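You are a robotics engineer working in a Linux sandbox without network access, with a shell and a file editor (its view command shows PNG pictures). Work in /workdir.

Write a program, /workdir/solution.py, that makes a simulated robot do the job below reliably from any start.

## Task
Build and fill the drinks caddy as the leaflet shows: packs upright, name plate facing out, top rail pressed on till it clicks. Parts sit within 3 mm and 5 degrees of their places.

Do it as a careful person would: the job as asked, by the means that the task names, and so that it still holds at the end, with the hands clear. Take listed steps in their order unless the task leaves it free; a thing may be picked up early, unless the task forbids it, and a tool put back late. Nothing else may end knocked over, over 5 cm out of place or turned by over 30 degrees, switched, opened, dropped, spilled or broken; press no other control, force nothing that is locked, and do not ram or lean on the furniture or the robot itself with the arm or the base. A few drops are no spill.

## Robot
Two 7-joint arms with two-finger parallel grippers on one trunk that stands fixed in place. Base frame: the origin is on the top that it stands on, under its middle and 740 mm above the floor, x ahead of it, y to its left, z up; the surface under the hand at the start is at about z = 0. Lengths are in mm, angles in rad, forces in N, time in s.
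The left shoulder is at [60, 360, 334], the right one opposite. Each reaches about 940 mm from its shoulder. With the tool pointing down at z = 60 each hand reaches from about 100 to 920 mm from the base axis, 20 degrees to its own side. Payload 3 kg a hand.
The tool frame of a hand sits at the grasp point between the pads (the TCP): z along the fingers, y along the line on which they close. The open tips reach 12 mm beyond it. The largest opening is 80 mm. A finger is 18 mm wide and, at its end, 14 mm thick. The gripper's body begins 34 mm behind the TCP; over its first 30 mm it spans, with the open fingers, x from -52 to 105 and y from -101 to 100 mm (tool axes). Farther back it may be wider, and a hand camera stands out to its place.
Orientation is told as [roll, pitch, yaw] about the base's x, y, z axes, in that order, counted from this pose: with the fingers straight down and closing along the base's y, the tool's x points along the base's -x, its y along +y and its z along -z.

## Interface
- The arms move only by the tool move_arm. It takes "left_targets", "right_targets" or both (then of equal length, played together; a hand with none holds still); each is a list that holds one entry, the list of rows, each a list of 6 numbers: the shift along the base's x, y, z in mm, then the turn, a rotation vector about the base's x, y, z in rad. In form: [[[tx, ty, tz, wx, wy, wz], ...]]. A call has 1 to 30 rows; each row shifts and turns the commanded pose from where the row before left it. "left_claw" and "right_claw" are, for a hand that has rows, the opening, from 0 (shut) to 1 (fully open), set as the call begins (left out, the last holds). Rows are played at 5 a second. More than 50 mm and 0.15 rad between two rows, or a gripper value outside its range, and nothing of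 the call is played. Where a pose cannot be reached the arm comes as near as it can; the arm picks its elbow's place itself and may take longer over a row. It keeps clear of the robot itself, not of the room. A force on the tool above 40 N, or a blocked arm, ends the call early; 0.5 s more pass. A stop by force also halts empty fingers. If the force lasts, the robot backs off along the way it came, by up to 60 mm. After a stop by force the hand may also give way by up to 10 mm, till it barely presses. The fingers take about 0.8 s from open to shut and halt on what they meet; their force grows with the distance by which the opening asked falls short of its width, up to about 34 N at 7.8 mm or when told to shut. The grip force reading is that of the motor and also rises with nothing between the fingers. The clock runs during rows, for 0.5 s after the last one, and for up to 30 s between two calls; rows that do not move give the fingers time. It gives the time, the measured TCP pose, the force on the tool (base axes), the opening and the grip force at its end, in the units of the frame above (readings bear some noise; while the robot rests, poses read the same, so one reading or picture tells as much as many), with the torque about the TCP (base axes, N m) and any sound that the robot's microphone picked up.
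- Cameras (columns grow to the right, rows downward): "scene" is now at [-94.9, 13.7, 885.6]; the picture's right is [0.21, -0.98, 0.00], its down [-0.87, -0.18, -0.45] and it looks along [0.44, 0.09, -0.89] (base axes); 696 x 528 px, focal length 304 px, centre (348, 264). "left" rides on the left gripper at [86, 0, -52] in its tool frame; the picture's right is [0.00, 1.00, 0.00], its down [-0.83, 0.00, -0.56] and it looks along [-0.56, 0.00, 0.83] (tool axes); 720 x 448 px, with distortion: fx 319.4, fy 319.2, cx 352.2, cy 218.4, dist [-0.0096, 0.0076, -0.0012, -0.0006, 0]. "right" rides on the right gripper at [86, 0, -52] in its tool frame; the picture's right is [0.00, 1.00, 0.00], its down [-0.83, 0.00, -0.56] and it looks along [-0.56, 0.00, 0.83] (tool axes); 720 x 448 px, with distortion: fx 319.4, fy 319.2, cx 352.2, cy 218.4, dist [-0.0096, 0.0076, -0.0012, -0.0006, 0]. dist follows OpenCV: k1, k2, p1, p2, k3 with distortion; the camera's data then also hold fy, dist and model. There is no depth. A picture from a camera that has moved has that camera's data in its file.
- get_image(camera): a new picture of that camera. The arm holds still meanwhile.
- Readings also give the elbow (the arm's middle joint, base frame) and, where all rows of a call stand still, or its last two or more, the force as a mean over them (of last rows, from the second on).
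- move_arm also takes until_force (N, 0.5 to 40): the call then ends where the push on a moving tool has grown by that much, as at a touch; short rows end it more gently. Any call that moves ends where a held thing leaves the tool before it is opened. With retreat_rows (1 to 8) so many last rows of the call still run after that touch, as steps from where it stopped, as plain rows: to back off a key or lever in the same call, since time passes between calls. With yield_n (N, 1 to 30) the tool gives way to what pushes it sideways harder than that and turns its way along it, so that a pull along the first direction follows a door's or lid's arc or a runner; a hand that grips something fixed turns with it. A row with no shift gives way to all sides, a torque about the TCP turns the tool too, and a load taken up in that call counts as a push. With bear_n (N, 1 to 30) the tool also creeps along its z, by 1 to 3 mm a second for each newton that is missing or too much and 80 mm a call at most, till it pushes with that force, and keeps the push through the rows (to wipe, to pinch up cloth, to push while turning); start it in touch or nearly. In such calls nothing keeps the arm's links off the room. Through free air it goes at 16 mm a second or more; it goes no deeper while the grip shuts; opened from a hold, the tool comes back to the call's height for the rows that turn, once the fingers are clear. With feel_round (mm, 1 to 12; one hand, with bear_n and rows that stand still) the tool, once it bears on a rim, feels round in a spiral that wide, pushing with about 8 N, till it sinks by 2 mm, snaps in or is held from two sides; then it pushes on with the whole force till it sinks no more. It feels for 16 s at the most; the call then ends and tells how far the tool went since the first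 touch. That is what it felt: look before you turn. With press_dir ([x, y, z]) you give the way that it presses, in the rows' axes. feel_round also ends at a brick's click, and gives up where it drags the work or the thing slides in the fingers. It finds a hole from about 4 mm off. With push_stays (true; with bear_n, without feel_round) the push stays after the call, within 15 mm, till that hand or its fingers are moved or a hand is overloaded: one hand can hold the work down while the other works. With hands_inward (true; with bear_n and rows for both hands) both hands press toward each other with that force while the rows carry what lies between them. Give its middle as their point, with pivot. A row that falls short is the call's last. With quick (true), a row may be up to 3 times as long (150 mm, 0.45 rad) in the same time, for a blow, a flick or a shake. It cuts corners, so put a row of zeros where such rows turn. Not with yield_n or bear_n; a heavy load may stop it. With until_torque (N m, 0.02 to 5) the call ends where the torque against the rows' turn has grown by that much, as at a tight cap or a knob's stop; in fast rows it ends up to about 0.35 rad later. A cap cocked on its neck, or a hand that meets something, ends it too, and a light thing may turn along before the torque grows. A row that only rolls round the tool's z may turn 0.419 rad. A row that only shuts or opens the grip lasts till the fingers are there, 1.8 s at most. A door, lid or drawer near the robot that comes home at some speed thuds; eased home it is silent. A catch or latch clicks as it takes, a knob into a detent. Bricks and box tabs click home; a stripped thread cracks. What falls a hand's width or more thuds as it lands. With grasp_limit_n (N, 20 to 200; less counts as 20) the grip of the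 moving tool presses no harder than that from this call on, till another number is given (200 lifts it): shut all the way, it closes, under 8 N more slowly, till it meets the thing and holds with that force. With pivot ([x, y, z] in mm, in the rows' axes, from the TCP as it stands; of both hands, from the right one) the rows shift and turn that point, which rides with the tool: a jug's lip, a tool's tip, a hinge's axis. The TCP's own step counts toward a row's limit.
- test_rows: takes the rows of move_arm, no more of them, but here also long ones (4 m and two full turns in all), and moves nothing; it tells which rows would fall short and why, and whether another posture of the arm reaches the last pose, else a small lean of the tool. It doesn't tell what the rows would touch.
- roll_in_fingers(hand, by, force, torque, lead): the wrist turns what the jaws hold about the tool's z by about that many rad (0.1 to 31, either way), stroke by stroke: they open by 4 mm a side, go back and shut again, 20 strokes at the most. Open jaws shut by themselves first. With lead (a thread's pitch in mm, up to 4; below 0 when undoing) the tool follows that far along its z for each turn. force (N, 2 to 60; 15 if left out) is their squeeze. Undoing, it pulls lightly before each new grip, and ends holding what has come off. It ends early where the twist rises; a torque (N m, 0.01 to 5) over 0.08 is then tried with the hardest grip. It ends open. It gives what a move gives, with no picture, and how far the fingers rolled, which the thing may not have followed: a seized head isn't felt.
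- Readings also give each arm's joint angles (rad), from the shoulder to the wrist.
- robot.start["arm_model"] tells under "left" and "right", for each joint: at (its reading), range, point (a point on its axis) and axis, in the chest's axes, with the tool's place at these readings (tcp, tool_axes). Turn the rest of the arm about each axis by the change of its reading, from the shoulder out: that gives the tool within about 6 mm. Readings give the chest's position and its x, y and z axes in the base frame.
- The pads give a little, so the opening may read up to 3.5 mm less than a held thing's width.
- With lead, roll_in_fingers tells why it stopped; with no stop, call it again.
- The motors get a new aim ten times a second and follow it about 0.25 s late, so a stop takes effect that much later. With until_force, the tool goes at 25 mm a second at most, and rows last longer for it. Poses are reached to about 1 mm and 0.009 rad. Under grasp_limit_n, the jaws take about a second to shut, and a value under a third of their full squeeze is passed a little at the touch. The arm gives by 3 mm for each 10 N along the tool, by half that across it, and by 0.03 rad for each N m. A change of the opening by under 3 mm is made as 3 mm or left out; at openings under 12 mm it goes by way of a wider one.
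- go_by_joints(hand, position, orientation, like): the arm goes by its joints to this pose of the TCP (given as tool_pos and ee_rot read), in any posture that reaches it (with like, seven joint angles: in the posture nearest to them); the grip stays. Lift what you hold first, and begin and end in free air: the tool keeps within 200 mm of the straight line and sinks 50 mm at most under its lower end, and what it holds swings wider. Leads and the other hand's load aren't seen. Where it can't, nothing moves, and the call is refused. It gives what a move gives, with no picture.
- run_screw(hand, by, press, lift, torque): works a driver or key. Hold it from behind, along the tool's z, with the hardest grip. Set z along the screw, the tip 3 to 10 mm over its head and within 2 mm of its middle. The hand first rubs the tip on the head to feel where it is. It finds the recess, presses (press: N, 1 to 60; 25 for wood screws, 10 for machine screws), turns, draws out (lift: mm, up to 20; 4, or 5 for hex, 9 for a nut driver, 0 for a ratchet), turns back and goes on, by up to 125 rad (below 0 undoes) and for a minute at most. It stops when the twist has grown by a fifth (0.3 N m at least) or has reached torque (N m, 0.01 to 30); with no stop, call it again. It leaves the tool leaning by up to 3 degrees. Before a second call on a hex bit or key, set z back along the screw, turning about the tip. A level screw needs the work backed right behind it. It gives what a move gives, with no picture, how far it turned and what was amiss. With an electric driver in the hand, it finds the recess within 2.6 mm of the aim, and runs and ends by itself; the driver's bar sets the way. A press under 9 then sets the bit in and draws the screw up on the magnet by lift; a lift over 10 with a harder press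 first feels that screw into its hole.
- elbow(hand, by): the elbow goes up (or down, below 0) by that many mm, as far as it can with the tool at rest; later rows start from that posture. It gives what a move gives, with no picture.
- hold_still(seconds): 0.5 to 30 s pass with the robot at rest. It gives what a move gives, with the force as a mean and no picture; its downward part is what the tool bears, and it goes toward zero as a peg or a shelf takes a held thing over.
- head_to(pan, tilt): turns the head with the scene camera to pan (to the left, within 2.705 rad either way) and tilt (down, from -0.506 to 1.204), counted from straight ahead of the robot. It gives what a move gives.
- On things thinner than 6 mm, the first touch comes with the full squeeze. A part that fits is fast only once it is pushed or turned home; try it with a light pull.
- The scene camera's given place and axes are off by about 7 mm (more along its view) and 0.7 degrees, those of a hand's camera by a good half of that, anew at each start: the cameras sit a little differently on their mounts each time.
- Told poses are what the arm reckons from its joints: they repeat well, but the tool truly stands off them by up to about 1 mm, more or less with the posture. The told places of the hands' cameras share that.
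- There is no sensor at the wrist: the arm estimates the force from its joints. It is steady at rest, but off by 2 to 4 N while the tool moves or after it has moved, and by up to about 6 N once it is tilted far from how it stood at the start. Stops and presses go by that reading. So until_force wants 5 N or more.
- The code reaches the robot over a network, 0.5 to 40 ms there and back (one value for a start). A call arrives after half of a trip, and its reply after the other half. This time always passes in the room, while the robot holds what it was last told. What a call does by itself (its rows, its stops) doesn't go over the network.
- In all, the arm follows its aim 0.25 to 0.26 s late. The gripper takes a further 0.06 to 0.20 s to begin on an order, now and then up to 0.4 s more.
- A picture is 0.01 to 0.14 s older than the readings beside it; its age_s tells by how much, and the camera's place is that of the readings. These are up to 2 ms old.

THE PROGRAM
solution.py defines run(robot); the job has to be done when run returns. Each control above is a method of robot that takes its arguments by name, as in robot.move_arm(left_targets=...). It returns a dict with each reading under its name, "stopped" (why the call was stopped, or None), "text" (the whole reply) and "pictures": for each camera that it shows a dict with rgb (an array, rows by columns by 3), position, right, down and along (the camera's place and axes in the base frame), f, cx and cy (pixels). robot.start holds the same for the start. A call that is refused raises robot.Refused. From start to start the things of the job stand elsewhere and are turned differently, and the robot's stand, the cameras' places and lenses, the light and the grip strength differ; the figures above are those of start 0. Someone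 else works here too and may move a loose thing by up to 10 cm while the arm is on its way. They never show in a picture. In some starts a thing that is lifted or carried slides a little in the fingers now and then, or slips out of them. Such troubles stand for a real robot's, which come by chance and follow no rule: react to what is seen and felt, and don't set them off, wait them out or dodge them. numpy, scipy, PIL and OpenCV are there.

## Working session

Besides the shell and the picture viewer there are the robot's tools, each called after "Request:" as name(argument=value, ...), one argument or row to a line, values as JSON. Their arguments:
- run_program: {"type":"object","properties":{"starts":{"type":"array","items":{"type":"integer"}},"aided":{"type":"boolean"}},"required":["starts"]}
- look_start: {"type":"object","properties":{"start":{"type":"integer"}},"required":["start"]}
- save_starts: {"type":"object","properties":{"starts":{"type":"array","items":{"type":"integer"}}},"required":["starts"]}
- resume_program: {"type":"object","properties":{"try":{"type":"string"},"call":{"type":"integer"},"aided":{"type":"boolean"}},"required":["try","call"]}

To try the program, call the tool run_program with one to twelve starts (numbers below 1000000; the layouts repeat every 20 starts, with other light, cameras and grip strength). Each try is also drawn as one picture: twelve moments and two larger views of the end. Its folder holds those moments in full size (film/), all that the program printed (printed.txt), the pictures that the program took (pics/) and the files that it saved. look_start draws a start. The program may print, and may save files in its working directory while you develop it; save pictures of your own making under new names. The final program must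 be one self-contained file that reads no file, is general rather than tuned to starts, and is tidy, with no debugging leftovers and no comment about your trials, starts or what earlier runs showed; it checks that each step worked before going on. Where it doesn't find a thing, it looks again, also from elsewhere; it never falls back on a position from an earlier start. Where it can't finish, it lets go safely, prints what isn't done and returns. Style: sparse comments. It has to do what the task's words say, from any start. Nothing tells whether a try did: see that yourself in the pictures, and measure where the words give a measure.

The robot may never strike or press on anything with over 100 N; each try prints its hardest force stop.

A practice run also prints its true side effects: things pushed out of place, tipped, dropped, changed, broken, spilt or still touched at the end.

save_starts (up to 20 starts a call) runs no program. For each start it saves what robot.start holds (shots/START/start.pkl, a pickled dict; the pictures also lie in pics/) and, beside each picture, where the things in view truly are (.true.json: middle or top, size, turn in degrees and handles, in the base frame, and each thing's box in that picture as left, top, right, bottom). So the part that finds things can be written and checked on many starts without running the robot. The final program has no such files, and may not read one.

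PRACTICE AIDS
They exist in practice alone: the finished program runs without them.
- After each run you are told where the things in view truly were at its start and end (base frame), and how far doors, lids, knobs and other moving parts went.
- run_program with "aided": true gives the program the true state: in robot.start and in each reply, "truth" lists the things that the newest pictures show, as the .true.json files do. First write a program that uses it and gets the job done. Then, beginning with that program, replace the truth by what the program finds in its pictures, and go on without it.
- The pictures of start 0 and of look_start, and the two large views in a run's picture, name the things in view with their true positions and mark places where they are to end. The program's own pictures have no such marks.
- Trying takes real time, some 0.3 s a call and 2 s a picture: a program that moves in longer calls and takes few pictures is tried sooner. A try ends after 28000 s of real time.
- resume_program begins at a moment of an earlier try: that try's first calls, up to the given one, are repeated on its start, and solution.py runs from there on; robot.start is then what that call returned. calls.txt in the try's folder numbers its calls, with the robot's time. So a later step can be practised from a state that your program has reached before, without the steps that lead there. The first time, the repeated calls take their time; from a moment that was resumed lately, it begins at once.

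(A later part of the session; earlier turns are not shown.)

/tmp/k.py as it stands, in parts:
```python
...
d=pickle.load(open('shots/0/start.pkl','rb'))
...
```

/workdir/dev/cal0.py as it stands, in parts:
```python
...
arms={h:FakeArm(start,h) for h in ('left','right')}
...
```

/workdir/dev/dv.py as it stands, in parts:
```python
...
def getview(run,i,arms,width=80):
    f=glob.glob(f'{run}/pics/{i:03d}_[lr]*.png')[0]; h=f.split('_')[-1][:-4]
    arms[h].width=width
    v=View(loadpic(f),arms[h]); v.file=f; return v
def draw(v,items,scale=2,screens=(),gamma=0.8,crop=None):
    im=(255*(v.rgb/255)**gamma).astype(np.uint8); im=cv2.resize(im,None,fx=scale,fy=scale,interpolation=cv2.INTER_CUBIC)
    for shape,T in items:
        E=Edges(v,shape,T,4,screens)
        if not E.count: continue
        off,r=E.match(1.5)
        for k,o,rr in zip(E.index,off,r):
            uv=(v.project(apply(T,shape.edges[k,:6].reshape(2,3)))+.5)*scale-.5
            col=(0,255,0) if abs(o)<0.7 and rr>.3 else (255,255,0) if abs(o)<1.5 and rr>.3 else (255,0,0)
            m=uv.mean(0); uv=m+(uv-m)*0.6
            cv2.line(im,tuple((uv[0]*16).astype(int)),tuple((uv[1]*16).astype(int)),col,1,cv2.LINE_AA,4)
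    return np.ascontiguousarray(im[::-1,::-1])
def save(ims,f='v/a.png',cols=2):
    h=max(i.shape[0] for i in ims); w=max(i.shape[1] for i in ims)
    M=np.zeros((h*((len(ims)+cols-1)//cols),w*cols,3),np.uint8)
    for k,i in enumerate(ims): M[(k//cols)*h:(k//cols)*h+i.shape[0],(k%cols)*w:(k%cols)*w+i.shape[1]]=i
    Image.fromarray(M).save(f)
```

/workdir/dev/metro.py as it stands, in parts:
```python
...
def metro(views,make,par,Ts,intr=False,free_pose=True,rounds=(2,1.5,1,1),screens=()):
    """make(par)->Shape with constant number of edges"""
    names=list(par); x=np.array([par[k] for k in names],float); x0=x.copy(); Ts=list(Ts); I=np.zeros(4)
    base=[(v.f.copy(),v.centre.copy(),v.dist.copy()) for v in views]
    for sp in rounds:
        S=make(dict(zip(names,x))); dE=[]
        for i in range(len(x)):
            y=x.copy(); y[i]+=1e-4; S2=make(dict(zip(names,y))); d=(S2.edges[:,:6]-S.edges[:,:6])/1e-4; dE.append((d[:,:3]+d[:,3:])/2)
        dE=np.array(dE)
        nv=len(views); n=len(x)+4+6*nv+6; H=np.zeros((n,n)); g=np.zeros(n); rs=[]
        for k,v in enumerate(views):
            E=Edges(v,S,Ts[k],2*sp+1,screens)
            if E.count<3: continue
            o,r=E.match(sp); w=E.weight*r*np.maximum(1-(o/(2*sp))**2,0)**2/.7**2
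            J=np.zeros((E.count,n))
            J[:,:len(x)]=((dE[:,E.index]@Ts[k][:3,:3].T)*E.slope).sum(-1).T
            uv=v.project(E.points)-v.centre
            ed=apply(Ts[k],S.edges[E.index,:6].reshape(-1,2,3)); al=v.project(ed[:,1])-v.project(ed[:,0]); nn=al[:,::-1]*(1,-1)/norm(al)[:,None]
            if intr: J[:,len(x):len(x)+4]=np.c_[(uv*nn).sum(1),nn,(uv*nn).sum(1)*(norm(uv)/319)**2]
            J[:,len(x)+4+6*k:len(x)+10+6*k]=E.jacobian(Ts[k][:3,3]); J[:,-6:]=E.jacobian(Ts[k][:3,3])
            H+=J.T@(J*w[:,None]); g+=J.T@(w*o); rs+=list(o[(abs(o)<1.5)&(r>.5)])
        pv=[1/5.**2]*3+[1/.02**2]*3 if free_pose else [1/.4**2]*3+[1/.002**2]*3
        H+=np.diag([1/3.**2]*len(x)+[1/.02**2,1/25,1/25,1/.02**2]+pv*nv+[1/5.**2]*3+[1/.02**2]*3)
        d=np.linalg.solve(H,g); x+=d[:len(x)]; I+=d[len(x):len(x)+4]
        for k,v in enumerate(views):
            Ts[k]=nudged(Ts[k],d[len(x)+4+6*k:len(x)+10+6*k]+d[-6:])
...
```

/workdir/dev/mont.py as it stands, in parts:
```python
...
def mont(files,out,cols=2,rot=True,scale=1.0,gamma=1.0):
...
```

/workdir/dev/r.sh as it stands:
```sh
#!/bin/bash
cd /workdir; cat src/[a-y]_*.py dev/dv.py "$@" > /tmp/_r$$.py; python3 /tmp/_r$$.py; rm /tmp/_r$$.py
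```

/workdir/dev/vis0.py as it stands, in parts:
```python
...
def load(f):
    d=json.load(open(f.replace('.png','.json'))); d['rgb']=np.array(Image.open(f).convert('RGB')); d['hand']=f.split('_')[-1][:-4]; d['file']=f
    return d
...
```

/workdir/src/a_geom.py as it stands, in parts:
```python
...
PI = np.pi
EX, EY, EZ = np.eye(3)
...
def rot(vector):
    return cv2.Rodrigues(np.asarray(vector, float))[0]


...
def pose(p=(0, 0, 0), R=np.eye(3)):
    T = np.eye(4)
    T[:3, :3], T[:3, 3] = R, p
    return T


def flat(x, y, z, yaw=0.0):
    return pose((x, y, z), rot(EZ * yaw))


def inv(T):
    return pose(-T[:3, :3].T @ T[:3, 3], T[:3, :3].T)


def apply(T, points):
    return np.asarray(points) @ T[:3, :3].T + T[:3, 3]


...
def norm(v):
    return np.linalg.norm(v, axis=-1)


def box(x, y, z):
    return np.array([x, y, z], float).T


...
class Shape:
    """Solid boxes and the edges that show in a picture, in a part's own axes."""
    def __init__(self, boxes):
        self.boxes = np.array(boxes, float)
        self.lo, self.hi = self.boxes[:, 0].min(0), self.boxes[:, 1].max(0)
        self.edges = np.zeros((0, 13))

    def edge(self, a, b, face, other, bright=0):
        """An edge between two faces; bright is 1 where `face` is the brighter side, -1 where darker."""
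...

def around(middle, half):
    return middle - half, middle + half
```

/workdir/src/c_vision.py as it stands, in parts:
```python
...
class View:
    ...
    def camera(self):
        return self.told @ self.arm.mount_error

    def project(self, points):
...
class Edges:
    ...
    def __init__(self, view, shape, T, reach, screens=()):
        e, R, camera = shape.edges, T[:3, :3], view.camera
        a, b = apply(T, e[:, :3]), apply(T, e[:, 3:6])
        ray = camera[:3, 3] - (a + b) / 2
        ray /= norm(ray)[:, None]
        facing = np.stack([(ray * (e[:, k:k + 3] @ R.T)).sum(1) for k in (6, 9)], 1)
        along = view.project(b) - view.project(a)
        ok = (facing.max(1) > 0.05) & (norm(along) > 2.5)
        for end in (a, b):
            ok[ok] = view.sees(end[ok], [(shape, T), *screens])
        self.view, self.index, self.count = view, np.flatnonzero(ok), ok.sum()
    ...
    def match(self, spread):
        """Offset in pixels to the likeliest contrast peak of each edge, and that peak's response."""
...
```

View /workdir/v/a.png

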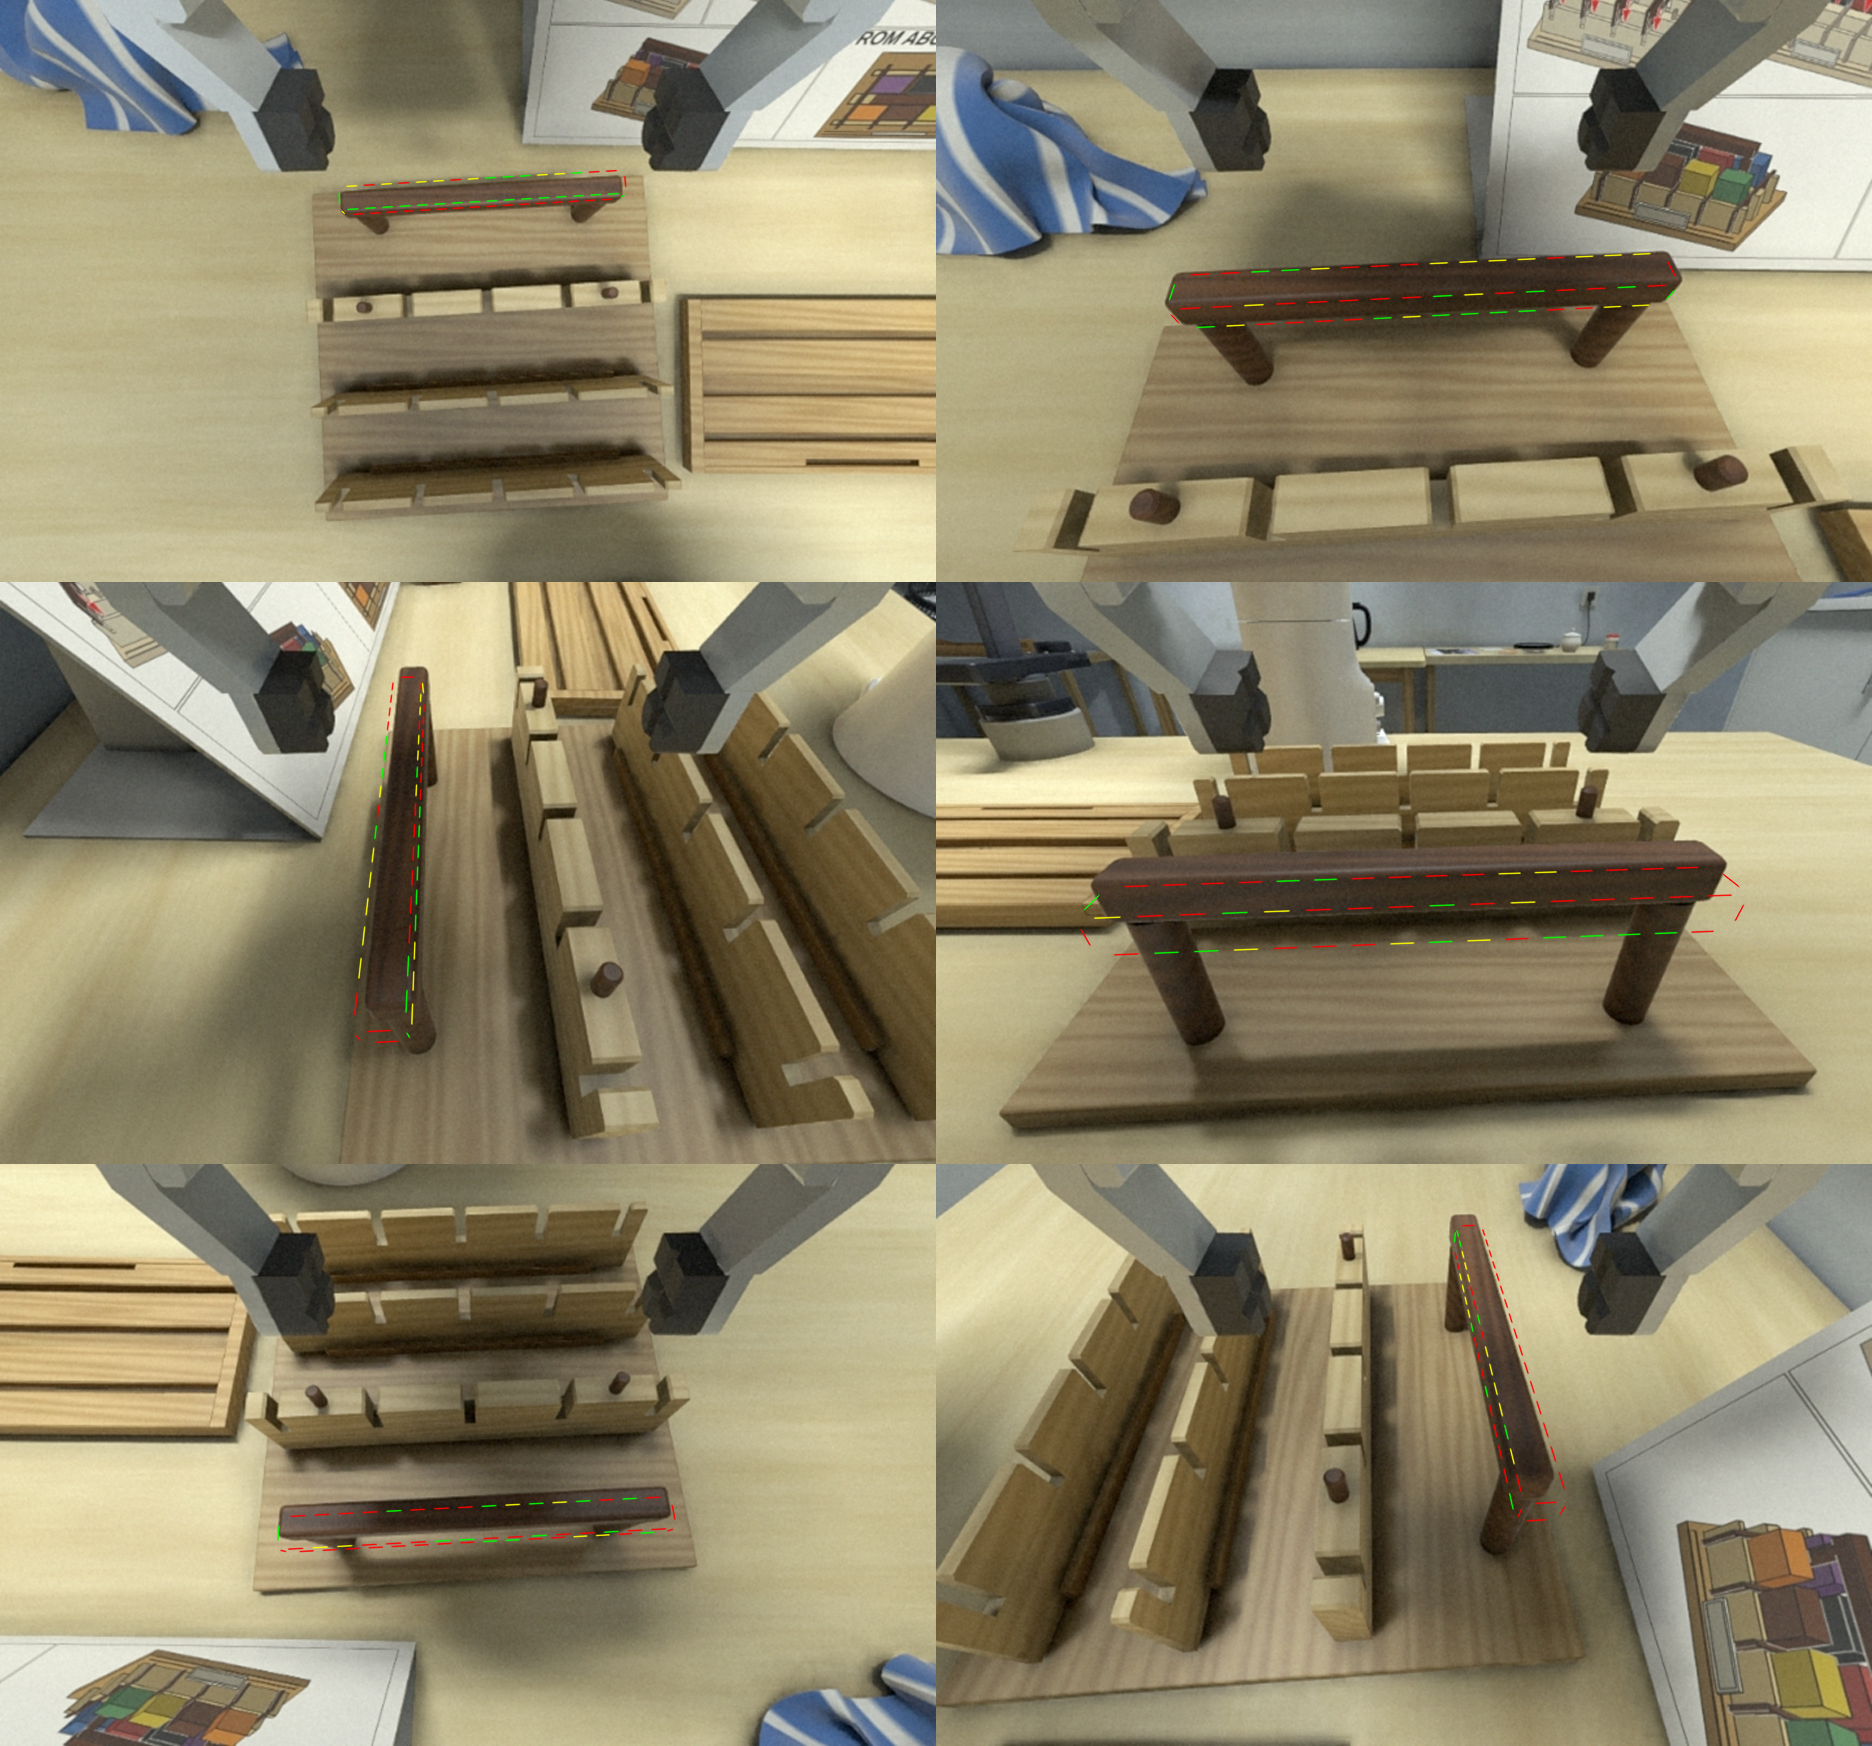

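```bash
cd /workdir && python3 - <<'E'
s=open('src/a_geom.py').read()
s=s.replace('''        self.edges = np.zeros((0, 13))

    def edge(self, a, b, face, other, bright=0):''','''        self.edges, self.posts = np.zeros((0, 13)), []

    def edge(self, a, b, face, other, bright=0):''')
s=s.replace('''

def around(middle, half):''','''
    def outline(self, eye):
        """The edges, and the flanks of the dark round posts as seen from eye."""
        rows = [self.edges]
        for x, radius, z0, z1 in self.posts:
            toward = np.r_[eye[0] - x, eye[1], 0]
            near = min(radius / norm(toward), 0.9)
            toward /= norm(toward)
            cuts = np.linspace(z0, z1, int((z1 - z0) / 12) + 2)
            for side in (-1, 1):
                out = toward * near + side * np.cross(EZ, toward) * np.sqrt(1 - near ** 2)
                p = x * EX + radius * out
                rows.append([np.r_[p + a * EZ, p + b * EZ, toward, out, -1] for a, b in zip(cuts, cuts[1:])])
        return np.vstack(rows)


def around(middle, half):''')
open('src/a_geom.py','w').write(s)
s=open('src/c_vision.py').read()
s=s.replace('''        e, R, camera = shape.edges, T[:3, :3], view.camera
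''','''        R, camera = T[:3, :3], view.camera
        e = shape.outline(apply(inv(T), camera[:3, 3]))
''')
open('src/c_vision.py','w').write(s)
s=open('dev/dv.py').read()
s=s.replace("uv=(v.project(apply(T,shape.edges[k,:6].reshape(2,3)))+.5)*scale-.5","uv=(v.project(apply(T,ed[k,:6].reshape(2,3)))+.5)*scale-.5").replace("        off,r=E.match(1.5)\n","        off,r=E.match(1.5); ed=shape.outline(apply(inv(T),v.camera[:3,3]))\n")
open('dev/dv.py','w').write(s)
s=open('dev/metro.py').read()
s=s.replace("y=x.copy(); y[i]+=1e-4; S2=make(dict(zip(names,y))); d=(S2.edges[:,:6]-S.edges[:,:6])/1e-4; dE.append((d[:,:3]+d[:,3:])/2)\n        dE=np.array(dE)","y=x.copy(); y[i]+=1e-4; dE.append(make(dict(zip(names,y))))\n        S2s=dE")
s=s.replace("            if E.count<3: continue\n","            if E.count<3: continue\n            eye=apply(inv(Ts[k]),v.camera[:3,3]); O=S.outline(eye); dE=np.array([(S2.outline(eye)[:,:6]-O[:,:6])/1e-4 for S2 in S2s]); dE=(dE[...,:3]+dE[...,3:])/2\n")
s=s.replace("S.edges[E.index","O[E.index")
open('dev/metro.py','w').write(s)
E
cat > dev/m3.py <<'E'
arms['left'].mount_error=pose((3.5,-.7,-3.3),rot([.001,-.001,.003])); arms['left'].doubt=0
arms['right'].mount_error=pose((-.3,1.2,5.7),rot([.002,0,.002])); arms['right'].doubt=0
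G=lambda i:getview('runs/004_start0',i,arms)
def mk(S):
    def E(a,b,f,o,n=1,br=0):
        a=np.array(a,float);b=np.array(b,float); c=np.linspace(a,b,n+1)
        S.edges=np.vstack([S.edges]+[np.r_[u,v,f,o,br] for u,v in zip(c,c[1:])])
    return E
def rail(p):
    L,t,z0,z1,px,r=[p[k] for k in ('L','t','z0','z1','px','r')]
    S=Shape([box((-L,L),(-t,t),(z0,z1))]); E=mk(S)
    for s in (-1,1):
        E((-L+3,s*t,z1),(L-3,s*t,z1),EZ,s*EY,16); E((-L+3,s*t,z0),(L-3,s*t,z0),-EZ,s*EY,16)
        E((s*L,-t+2,z1),(s*L,t-2,z1),EZ,s*EX);E((s*L,-t+2,z0),(s*L,t-2,z0),-EZ,s*EX)
        for q in (-1,1): E((s*L,q*t,z0+2),(s*L,q*t,z1-2),s*EX,q*EY)
        S.posts.append((s*px,r,3,55))
        for a in np.arange(8)*PI/4:
            o=np.array([np.cos(a),np.sin(a),0]); tt=np.cross(EZ,o)
            E(s*px*EX+r*o*.98-tt*2,s*px*EX+r*o*.98+tt*2,-EZ,o)
    return S
vl=[G(i) for i in (3,5,8,10,12,15,17,19,21,25,27)]
Tr=flat(434,478,10,np.radians(-87))
q,Ts=metro(vl,rail,dict(L=95,t=7.5,z0=58,z1=73,px=84,r=7),[Tr]*len(vl),free_pose=False,rounds=(8,6,4,3,2,1.5,1,1))
print(np.mean([t[:3,3] for t in Ts],0))
ims=[draw(vl[k],[(rail(q),Ts[k])],1.3) for k in (2,4,7)]
def pegs(p):
    px,r,h=p['px'],p['r'],p['h']
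    S=Shape([box((-127,127),(-8,8),(0,54))]); E=mk(S)
    for s in (-1,1):
        S.posts.append((s*px,r,56,66))
        for x in (-84,-28,28,84): E((x-22,s*8,54),(x+22,s*8,54),EZ,s*EY,4)
        E((s*127,-7,54),(s*127,7,54),EZ,s*EX)
    return S
Tm=flat(363.1,474,9.6,np.radians(-87))
q,Ts=metro(vl,pegs,dict(px=84,r=3.5,h=68),[Tm]*len(vl),free_pose=False,rounds=(3,2,1.5,1,1))
ims+=[draw(vl[k],[(pegs(q),Ts[k])],1.3) for k in (4,)]
def div(p):
    L,t,h,nd,a,b,c=[p[k] for k in ('L','t','h','nd','mid','y','nw')]
    xs=[-L,-b-c,-b+c,-a,a,b-c,b+c,L]
    S=Shape([box((-L,L),(-t,t),(nd,h))]+[box((u,w),(-t,t),(0,nd)) for u,w in zip(xs[::2],xs[1::2])]); E=mk(S)
    for s in (-1,1):
        E((-L+1,s*t,h),(L-1,s*t,h),EZ,s*EY,9); E((s*L,-t+.5,h),(s*L,t-.5,h),EZ,s*EX)
        for k,x in enumerate(xs):
            E((x,s*t,9),(x,s*t,h-1 if k in(0,7) else nd-1),s*EY,EX*(1 if k%2 else -1),3 if k in (0,7) else 1)
        for u,w in zip(xs[1::2],xs[2::2]): E((u+.7,s*t,nd),(w-.7,s*t,nd),-EZ,s*EY)
    return S
vr=[getview('runs/003_start0',i,arms) for i in (54,56,58,60,65,68)]+[G(78),G(80)]
pd=dict(L=53,t=3,h=46,nd=23,mid=8.7,y=41,nw=3.7)
D=[flat(x,y,10,PI/2) for x,y in ((226,-55),(226,-195),(272,-55),(272,-195),(318,-55))]
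for T in D:
    q,Ts=metro(vr,div,pd,[T]*len(vr),free_pose=False,rounds=(3,2,1.5,1,1),screens=[(div(pd),t) for t in D])
    print(np.mean([t[:3,3] for t in Ts],0))
ims+=[draw(vr[k],[(div(pd),T) for T in D],1.3,[(div(pd),t) for t in D]) for k in (6,7)]
save(ims)
E
dev/r.sh dev/cal0.py dev/metro.py dev/m3.py | tail -n +9
```

```text
rms 0.5580955100340321 intr [0. 0. 0. 0.] [0.02 5.   5.   0.02]
L 93.52(0.15)  t 7.63(0.03)  z0 59.08(0.33)  z1 73.32(0.33)  px 84.43(0.14)  r 7.91(0.05)
[433.194 477.801   8.858]
rms 0.28369821484553576 intr [0. 0. 0. 0.] [0.02 5.   5.   0.02]
px 84.53(0.17)  r 3.90(0.08)  h 68.00(3.00)
rms 0.41223847262543833 intr [0. 0. 0. 0.] [0.02 5.   5.   0.02]
L 53.35(0.18)  t 2.90(0.07)  h 45.90(1.96)  nd 23.60(1.97)  mid 7.62(0.55)  y 41.53(0.35)  nw 2.26(0.29)
[227.023 -54.303  10.188]
rms 0.319014451333761 intr [0. 0. 0. 0.] [0.02 5.   5.   0.02]
L 52.84(0.14)  t 2.84(0.06)  h 45.69(1.96)  nd 23.61(1.96)  mid 8.17(0.23)  y 41.13(0.26)  nw 3.70(0.25)
[ 227.243 -193.875   10.451]
rms 0.47270849598269266 intr [0. 0. 0. 0.] [0.02 5.   5.   0.02]
L 52.91(0.16)  t 2.98(0.06)  h 46.30(1.96)  nd 23.65(1.97)  mid 8.20(0.36)  y 41.22(0.20)  nw 3.41(0.17)
[272.94  -54.177  10.023]
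rms 0.465402221292117 intr [0. 0. 0. 0.] [0.02 5.   5.   0.02]
L 52.80(0.12)  t 2.95(0.05)  h 46.24(1.96)  nd 22.99(1.96)  mid 8.42(0.19)  y 40.70(0.16)  nw 3.12(0.14)
[ 272.494 -194.203   10.334]
rms 0.36933323211240043 intr [0. 0. 0. 0.] [0.02 5.   5.   0.02]
L 52.84(0.27)  t 2.88(0.06)  h 45.65(1.97)  nd 23.40(1.98)  mid 8.95(0.45)  y 41.12(0.32)  nw 3.47(0.24)
[320.136 -54.281  10.651]
```

View /workdir/v/a.png

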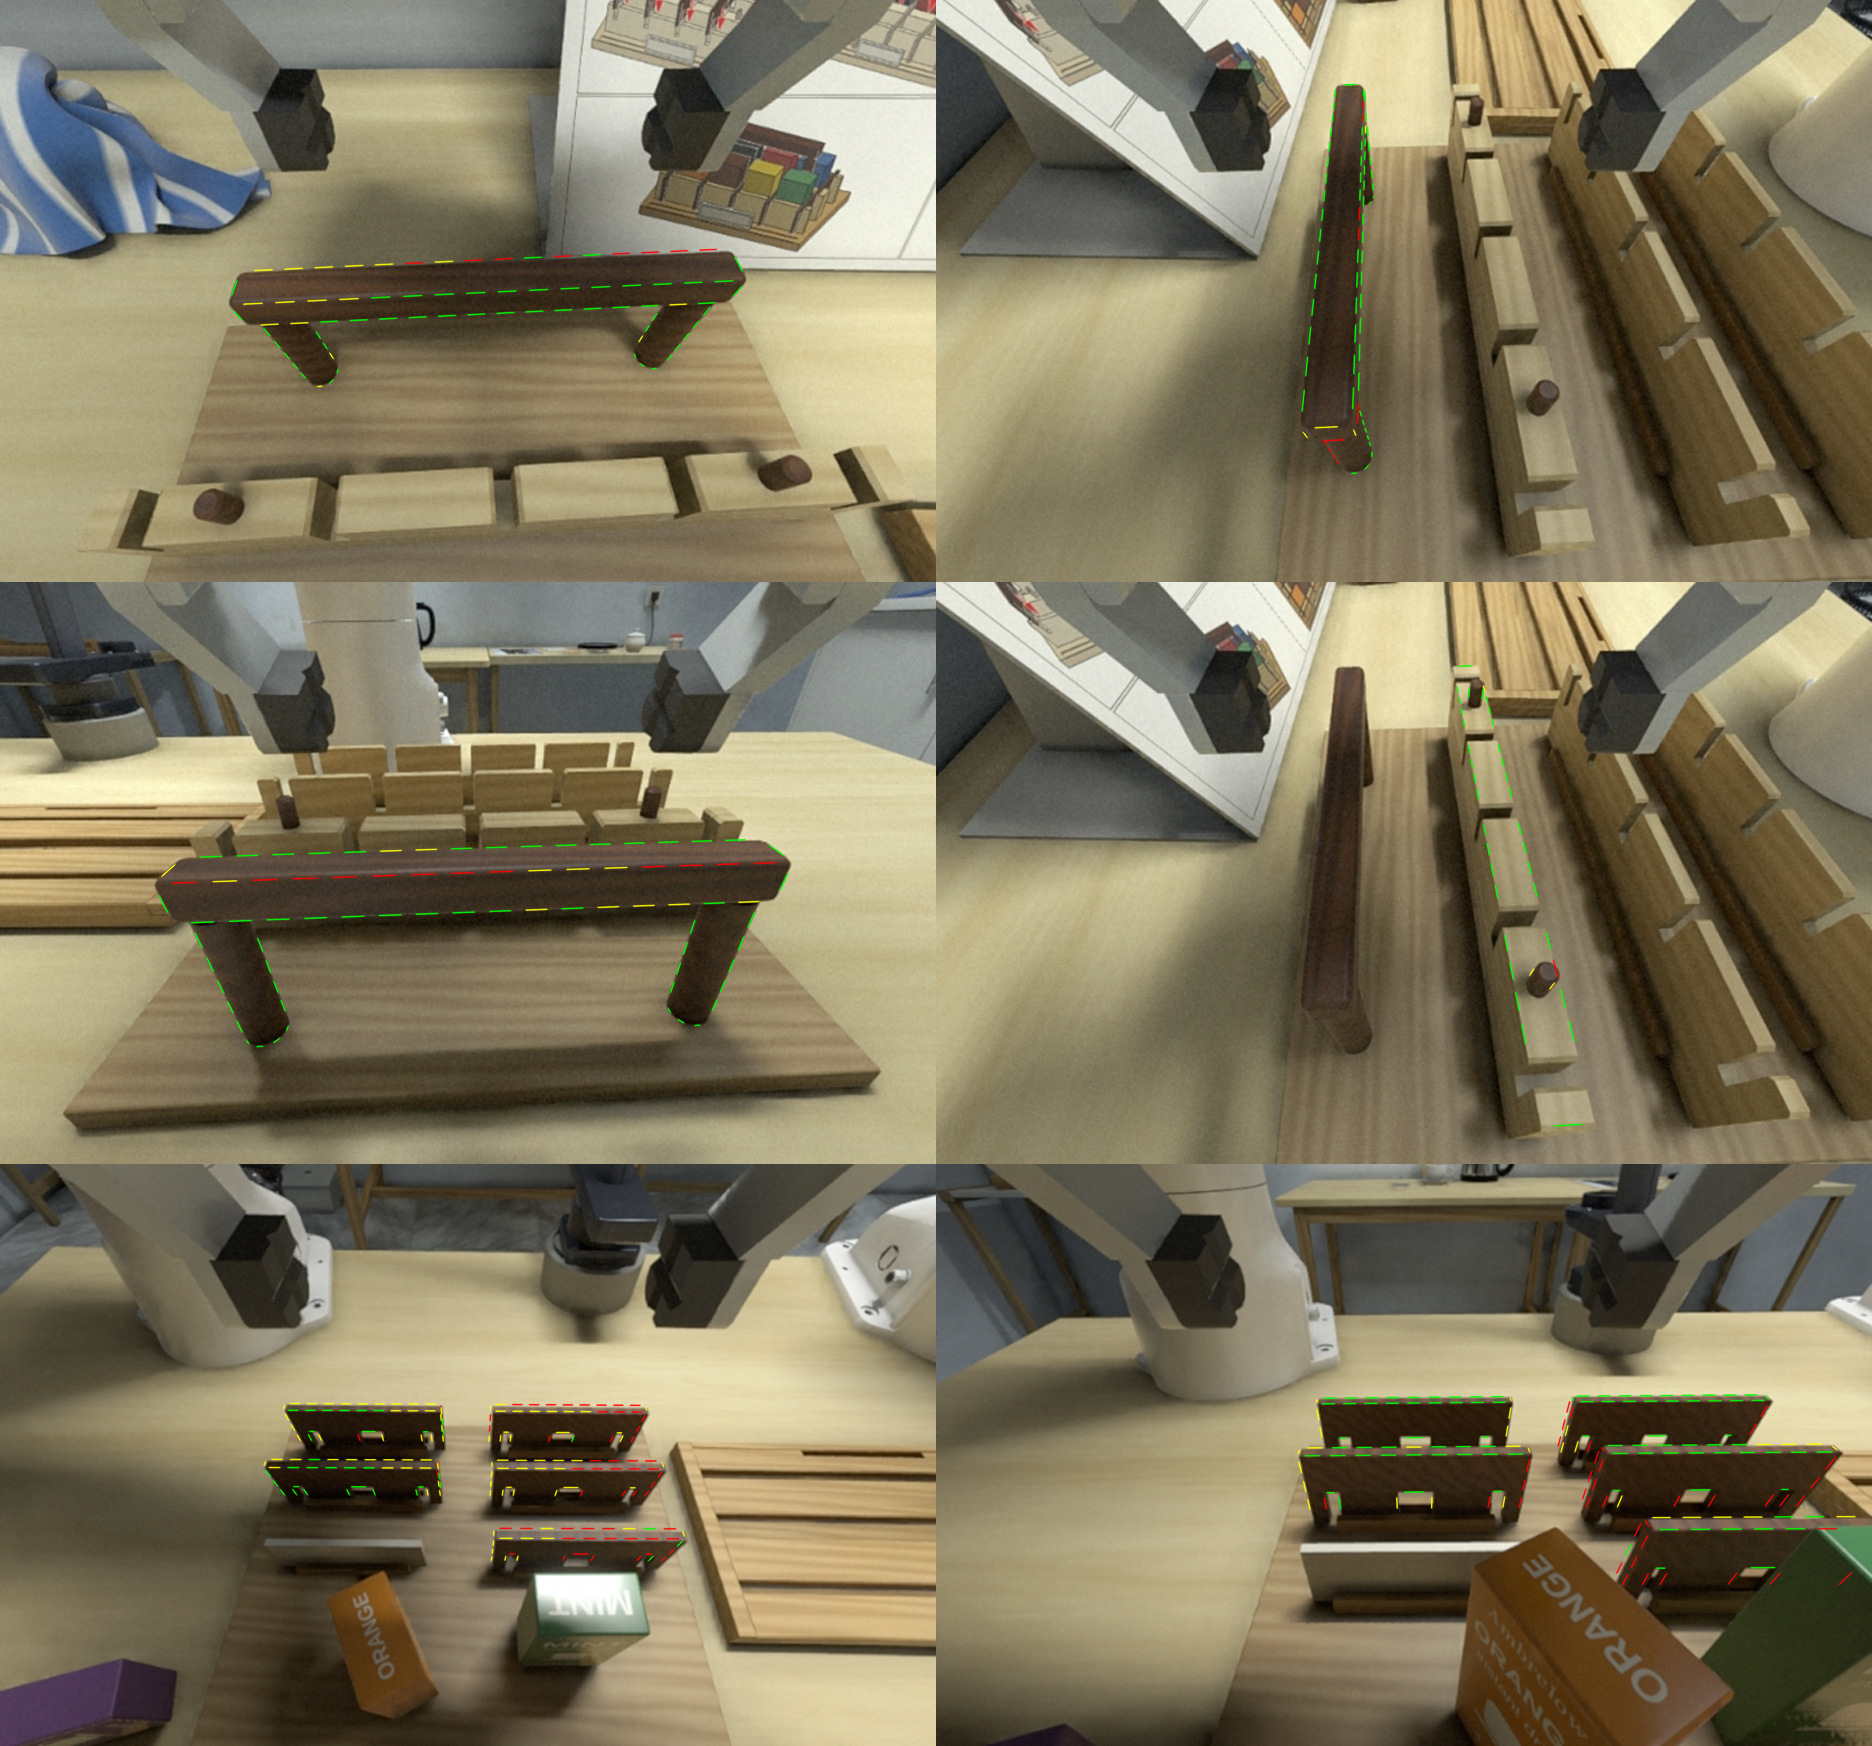

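```bash
cd /workdir && cat > /tmp/t.py <<'E'
import pickle,numpy as np
np.set_printoptions(precision=3,suppress=True,linewidth=170)
s=pickle.load(open('shots/0/start.pkl','rb'))
print(s.keys())
for h in ('left','right'):
  for k,v in s['arm_model'][h].items(): print(h,k,np.array(v).tolist())
for i in range(20):
    s=pickle.load(open(f'shots/{i}/start.pkl','rb')); print(i,s['left_tool_pos'],s['right_tool_pos'],s['chest position'],s['left_ee_rot'],s['right_ee_rot'])
p=pickle.load(open('shots/0/start.pkl','rb'))['pictures']['scene']
def onz(u,v,z=0):
    d=np.array(p['along'])+np.array(p['right'])*(u-p['cx'])/p['f']+np.array(p['down'])*(v-p['cy'])/p['f']; o=np.array(p['position']); return o+d*(z-o[2])/d[2]
print(onz(597,458),onz(33,328),onz(565,180),onz(200,150),onz(268,217),onz(390,232))
E
python3 /tmp/t.py; python3 - <<'E'
import sys; sys.path.insert(0,'/workdir/dev')
from mont import mont
mont([f'/workdir/shots/{i}/pics/000_scene.png' for i in (1,2,5,6,13,18)],'/workdir/v/a.png',3,False,1.0,0.8)
E
python3 dev/mont.py runs/004_start0 85 87 90 93 -o v/b.png -s 1.2 -g 0.8 -c 2
```

```text
dict_keys(['stopped', 'text', 'time_s', 'left_tool_pos', 'left_ee_rot', 'left_force', 'left_torque', 'left_width', 'left_finger_force', 'left_joint angles', 'left_elbow', 'right_tool_pos', 'right_ee_rot', 'right_force', 'right_torque', 'right_width', 'right_finger_force', 'right_joint angles', 'right_elbow', 'chest position', 'chest axes', 'head pan, tilt', 'pictures', 'arm_model'])
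left at [0.15446, 0.08273, 0.07383, 2.20749, -0.00855, 0.8512, 0.23614]
left range [[-2.86234, 2.86234], [-1.72788, 1.72788], [-2.86234, 2.86234], [0.10472, 3.03687], [-2.86234, 2.86234], [-0.57596, 3.12414], [-3.64774, 2.07694]]
left point [[60.0, 360.0, 0.0], [60.0, 360.0, 0.0], [85.8, 356.0, 315.0], [165.9, 337.4, 308.1], [500.0, 258.7, 117.2], [500.0, 258.7, 117.2], [585.6, 238.3, 10.2]]
left axis [[0.0, 0.0, -1.0], [0.1538, 0.9881, 0.0], [-0.0817, 0.0127, -0.9966], [0.226, 0.9741, -0.0061], [-0.7319, 0.1739, 0.6589], [0.2315, 0.9728, 0.0004], [-0.0004, -0.0003, 1.0]]
left slides [False, False, False, False, False, False, False]
left tcp [585.7, 238.3, -89.8]
left tool_axes [[-1.0, -0.0024, -0.0004], [-0.0024, 1.0, 0.0003], [0.0004, 0.0003, -1.0]]
right at [0.27175, -0.07313, 0.09617, 2.37888, 0.00942, 0.83514, 0.36076]
right range [[-2.86234, 2.86234], [-1.72788, 1.72788], [-2.86234, 2.86234], [0.10472, 3.03687], [-2.86234, 2.86234], [-0.57596, 3.12414], [-3.64774, 2.07694]]
right point [[60.0, -360.0, 0.0], [60.0, -360.0, 0.0], [37.8, -366.2, 315.2], [114.5, -336.6, 321.2], [432.4, -215.6, 124.8], [432.4, -215.6, 124.8], [514.8, -184.5, 17.8]]
right axis [[0.0, 0.0, 1.0], [-0.2684, 0.9633, 0.0], [-0.0703, -0.0196, 0.9973], [-0.3595, 0.9331, -0.007], [0.6937, 0.2622, -0.6708], [-0.3536, 0.9354, 0.0], [0.0004, 0.0001, -1.0]]
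right slides [False, False, False, False, False, False, False]
right tcp [514.8, -184.4, -82.2]
right tool_axes [[-1.0, -0.0007, -0.0004], [-0.0007, 1.0, 0.0001], [0.0004, 0.0001, -1.0]]
0 [585.6, 238.8, 244.1] [515.0, -184.2, 251.8] [0.0, -0.1, 334.1] [0.0, 0.0, 0.003] [0.0, 0.0, 0.002]
1 [513.8, 200.4, 289.2] [577.6, -283.9, 263.6] [0.2, 0.0, 334.0] [0.0, 0.0, 0.0] [0.0, 0.0, 0.0]
2 [484.7, -23.1, 254.3] [430.3, -500.4, 350.9] [-0.1, 0.1, 334.2] [0.0, 0.0, 0.0] [-0.001, 0.002, -0.004]
3 [535.4, 161.7, 269.9] [621.0, -266.4, 258.1] [-0.0, -0.1, 334.1] [0.002, 0.0, 0.0] [0.0, 0.0, 0.0]
4 [540.2, 218.9, 304.7] [537.4, -224.5, 243.1] [0.0, -0.1, 334.2] [0.0, -0.002, 0.0] [0.0, 0.0, 0.0]
5 [658.8, 47.4, 311.1] [384.8, -442.9, 252.6] [-0.0, 0.0, 333.7] [0.0, 0.0, 0.002] [0.005, -0.002, -0.005]
6 [583.3, 84.3, 307.3] [404.1, -411.4, 331.3] [-0.2, 0.1, 334.0] [0.0, 0.0, 0.002] [0.0, 0.0, 0.0]
7 [607.6, 191.5, 338.8] [527.4, -256.0, 308.3] [-0.0, -0.1, 334.1] [-0.001, 0.0, 0.0] [0.0, 0.0, 0.0]
8 [654.4, 212.0, 298.3] [589.7, -287.3, 262.5] [-0.0, 0.0, 333.9] [0.0, 0.0, 0.0] [0.0, -0.002, 0.002]
9 [567.8, 190.9, 338.2] [540.5, -295.4, 276.0] [0.2, -0.2, 334.0] [0.0, 0.0, 0.0] [0.0, 0.0, -0.002]
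10 [568.4, 177.1, 261.6] [503.3, -208.6, 324.7] [0.1, 0.0, 333.9] [0.0, 0.002, 0.002] [0.0, 0.0, 0.0]
11 [479.0, 213.8, 331.6] [500.7, -224.8, 276.3] [0.0, 0.1, 334.2] [0.002, 0.002, 0.0] [0.0, 0.0, 0.0]
12 [579.4, 157.5, 322.5] [558.7, -292.6, 281.9] [-0.0, 0.2, 334.2] [0.0, 0.0, 0.002] [0.005, 0.001, -0.005]
13 [536.1, 253.5, 273.8] [523.2, -253.8, 277.4] [-0.0, 0.1, 334.2] [0.0, 0.0, -0.002] [0.0, 0.002, 0.0]
14 [531.1, 177.0, 275.3] [543.6, -292.1, 259.8] [-0.1, -0.1, 334.1] [0.0, 0.002, 0.0] [0.0, 0.0, 0.0]
15 [577.2, 240.2, 338.7] [479.2, -222.3, 288.2] [0.2, 0.2, 333.9] [0.0, 0.001, 0.001] [0.0, 0.0, 0.002]
16 [511.6, 227.2, 243.1] [545.0, -268.2, 244.3] [0.0, 0.1, 333.8] [0.0, 0.0, 0.0] [-0.002, 0.0, 0.003]
17 [643.5, 171.9, 324.0] [576.8, -373.7, 344.8] [-0.0, -0.0, 333.9] [0.0, 0.0, 0.002] [0.0, 0.0, 0.0]
18 [628.8, 3.5, 287.2] [445.0, -513.5, 351.6] [0.0, -0.1, 334.0] [-0.003, -0.002, 0.0] [0.0, 0.0, 0.0]
19 [611.9, 267.0, 297.3] [601.6, -300.9, 267.5] [0.0, 0.0, 334.1] [0.0, -0.002, 0.002] [0.0, 0.0, -0.002]
[ -55.462 -605.348    0.   ] [-56.119 969.964   0.   ] [ 859.439 -623.955    0.   ] [720.646 792.956  -0.   ] [465.403 420.648  -0.   ] [492.24  -10.068   0.   ]
```

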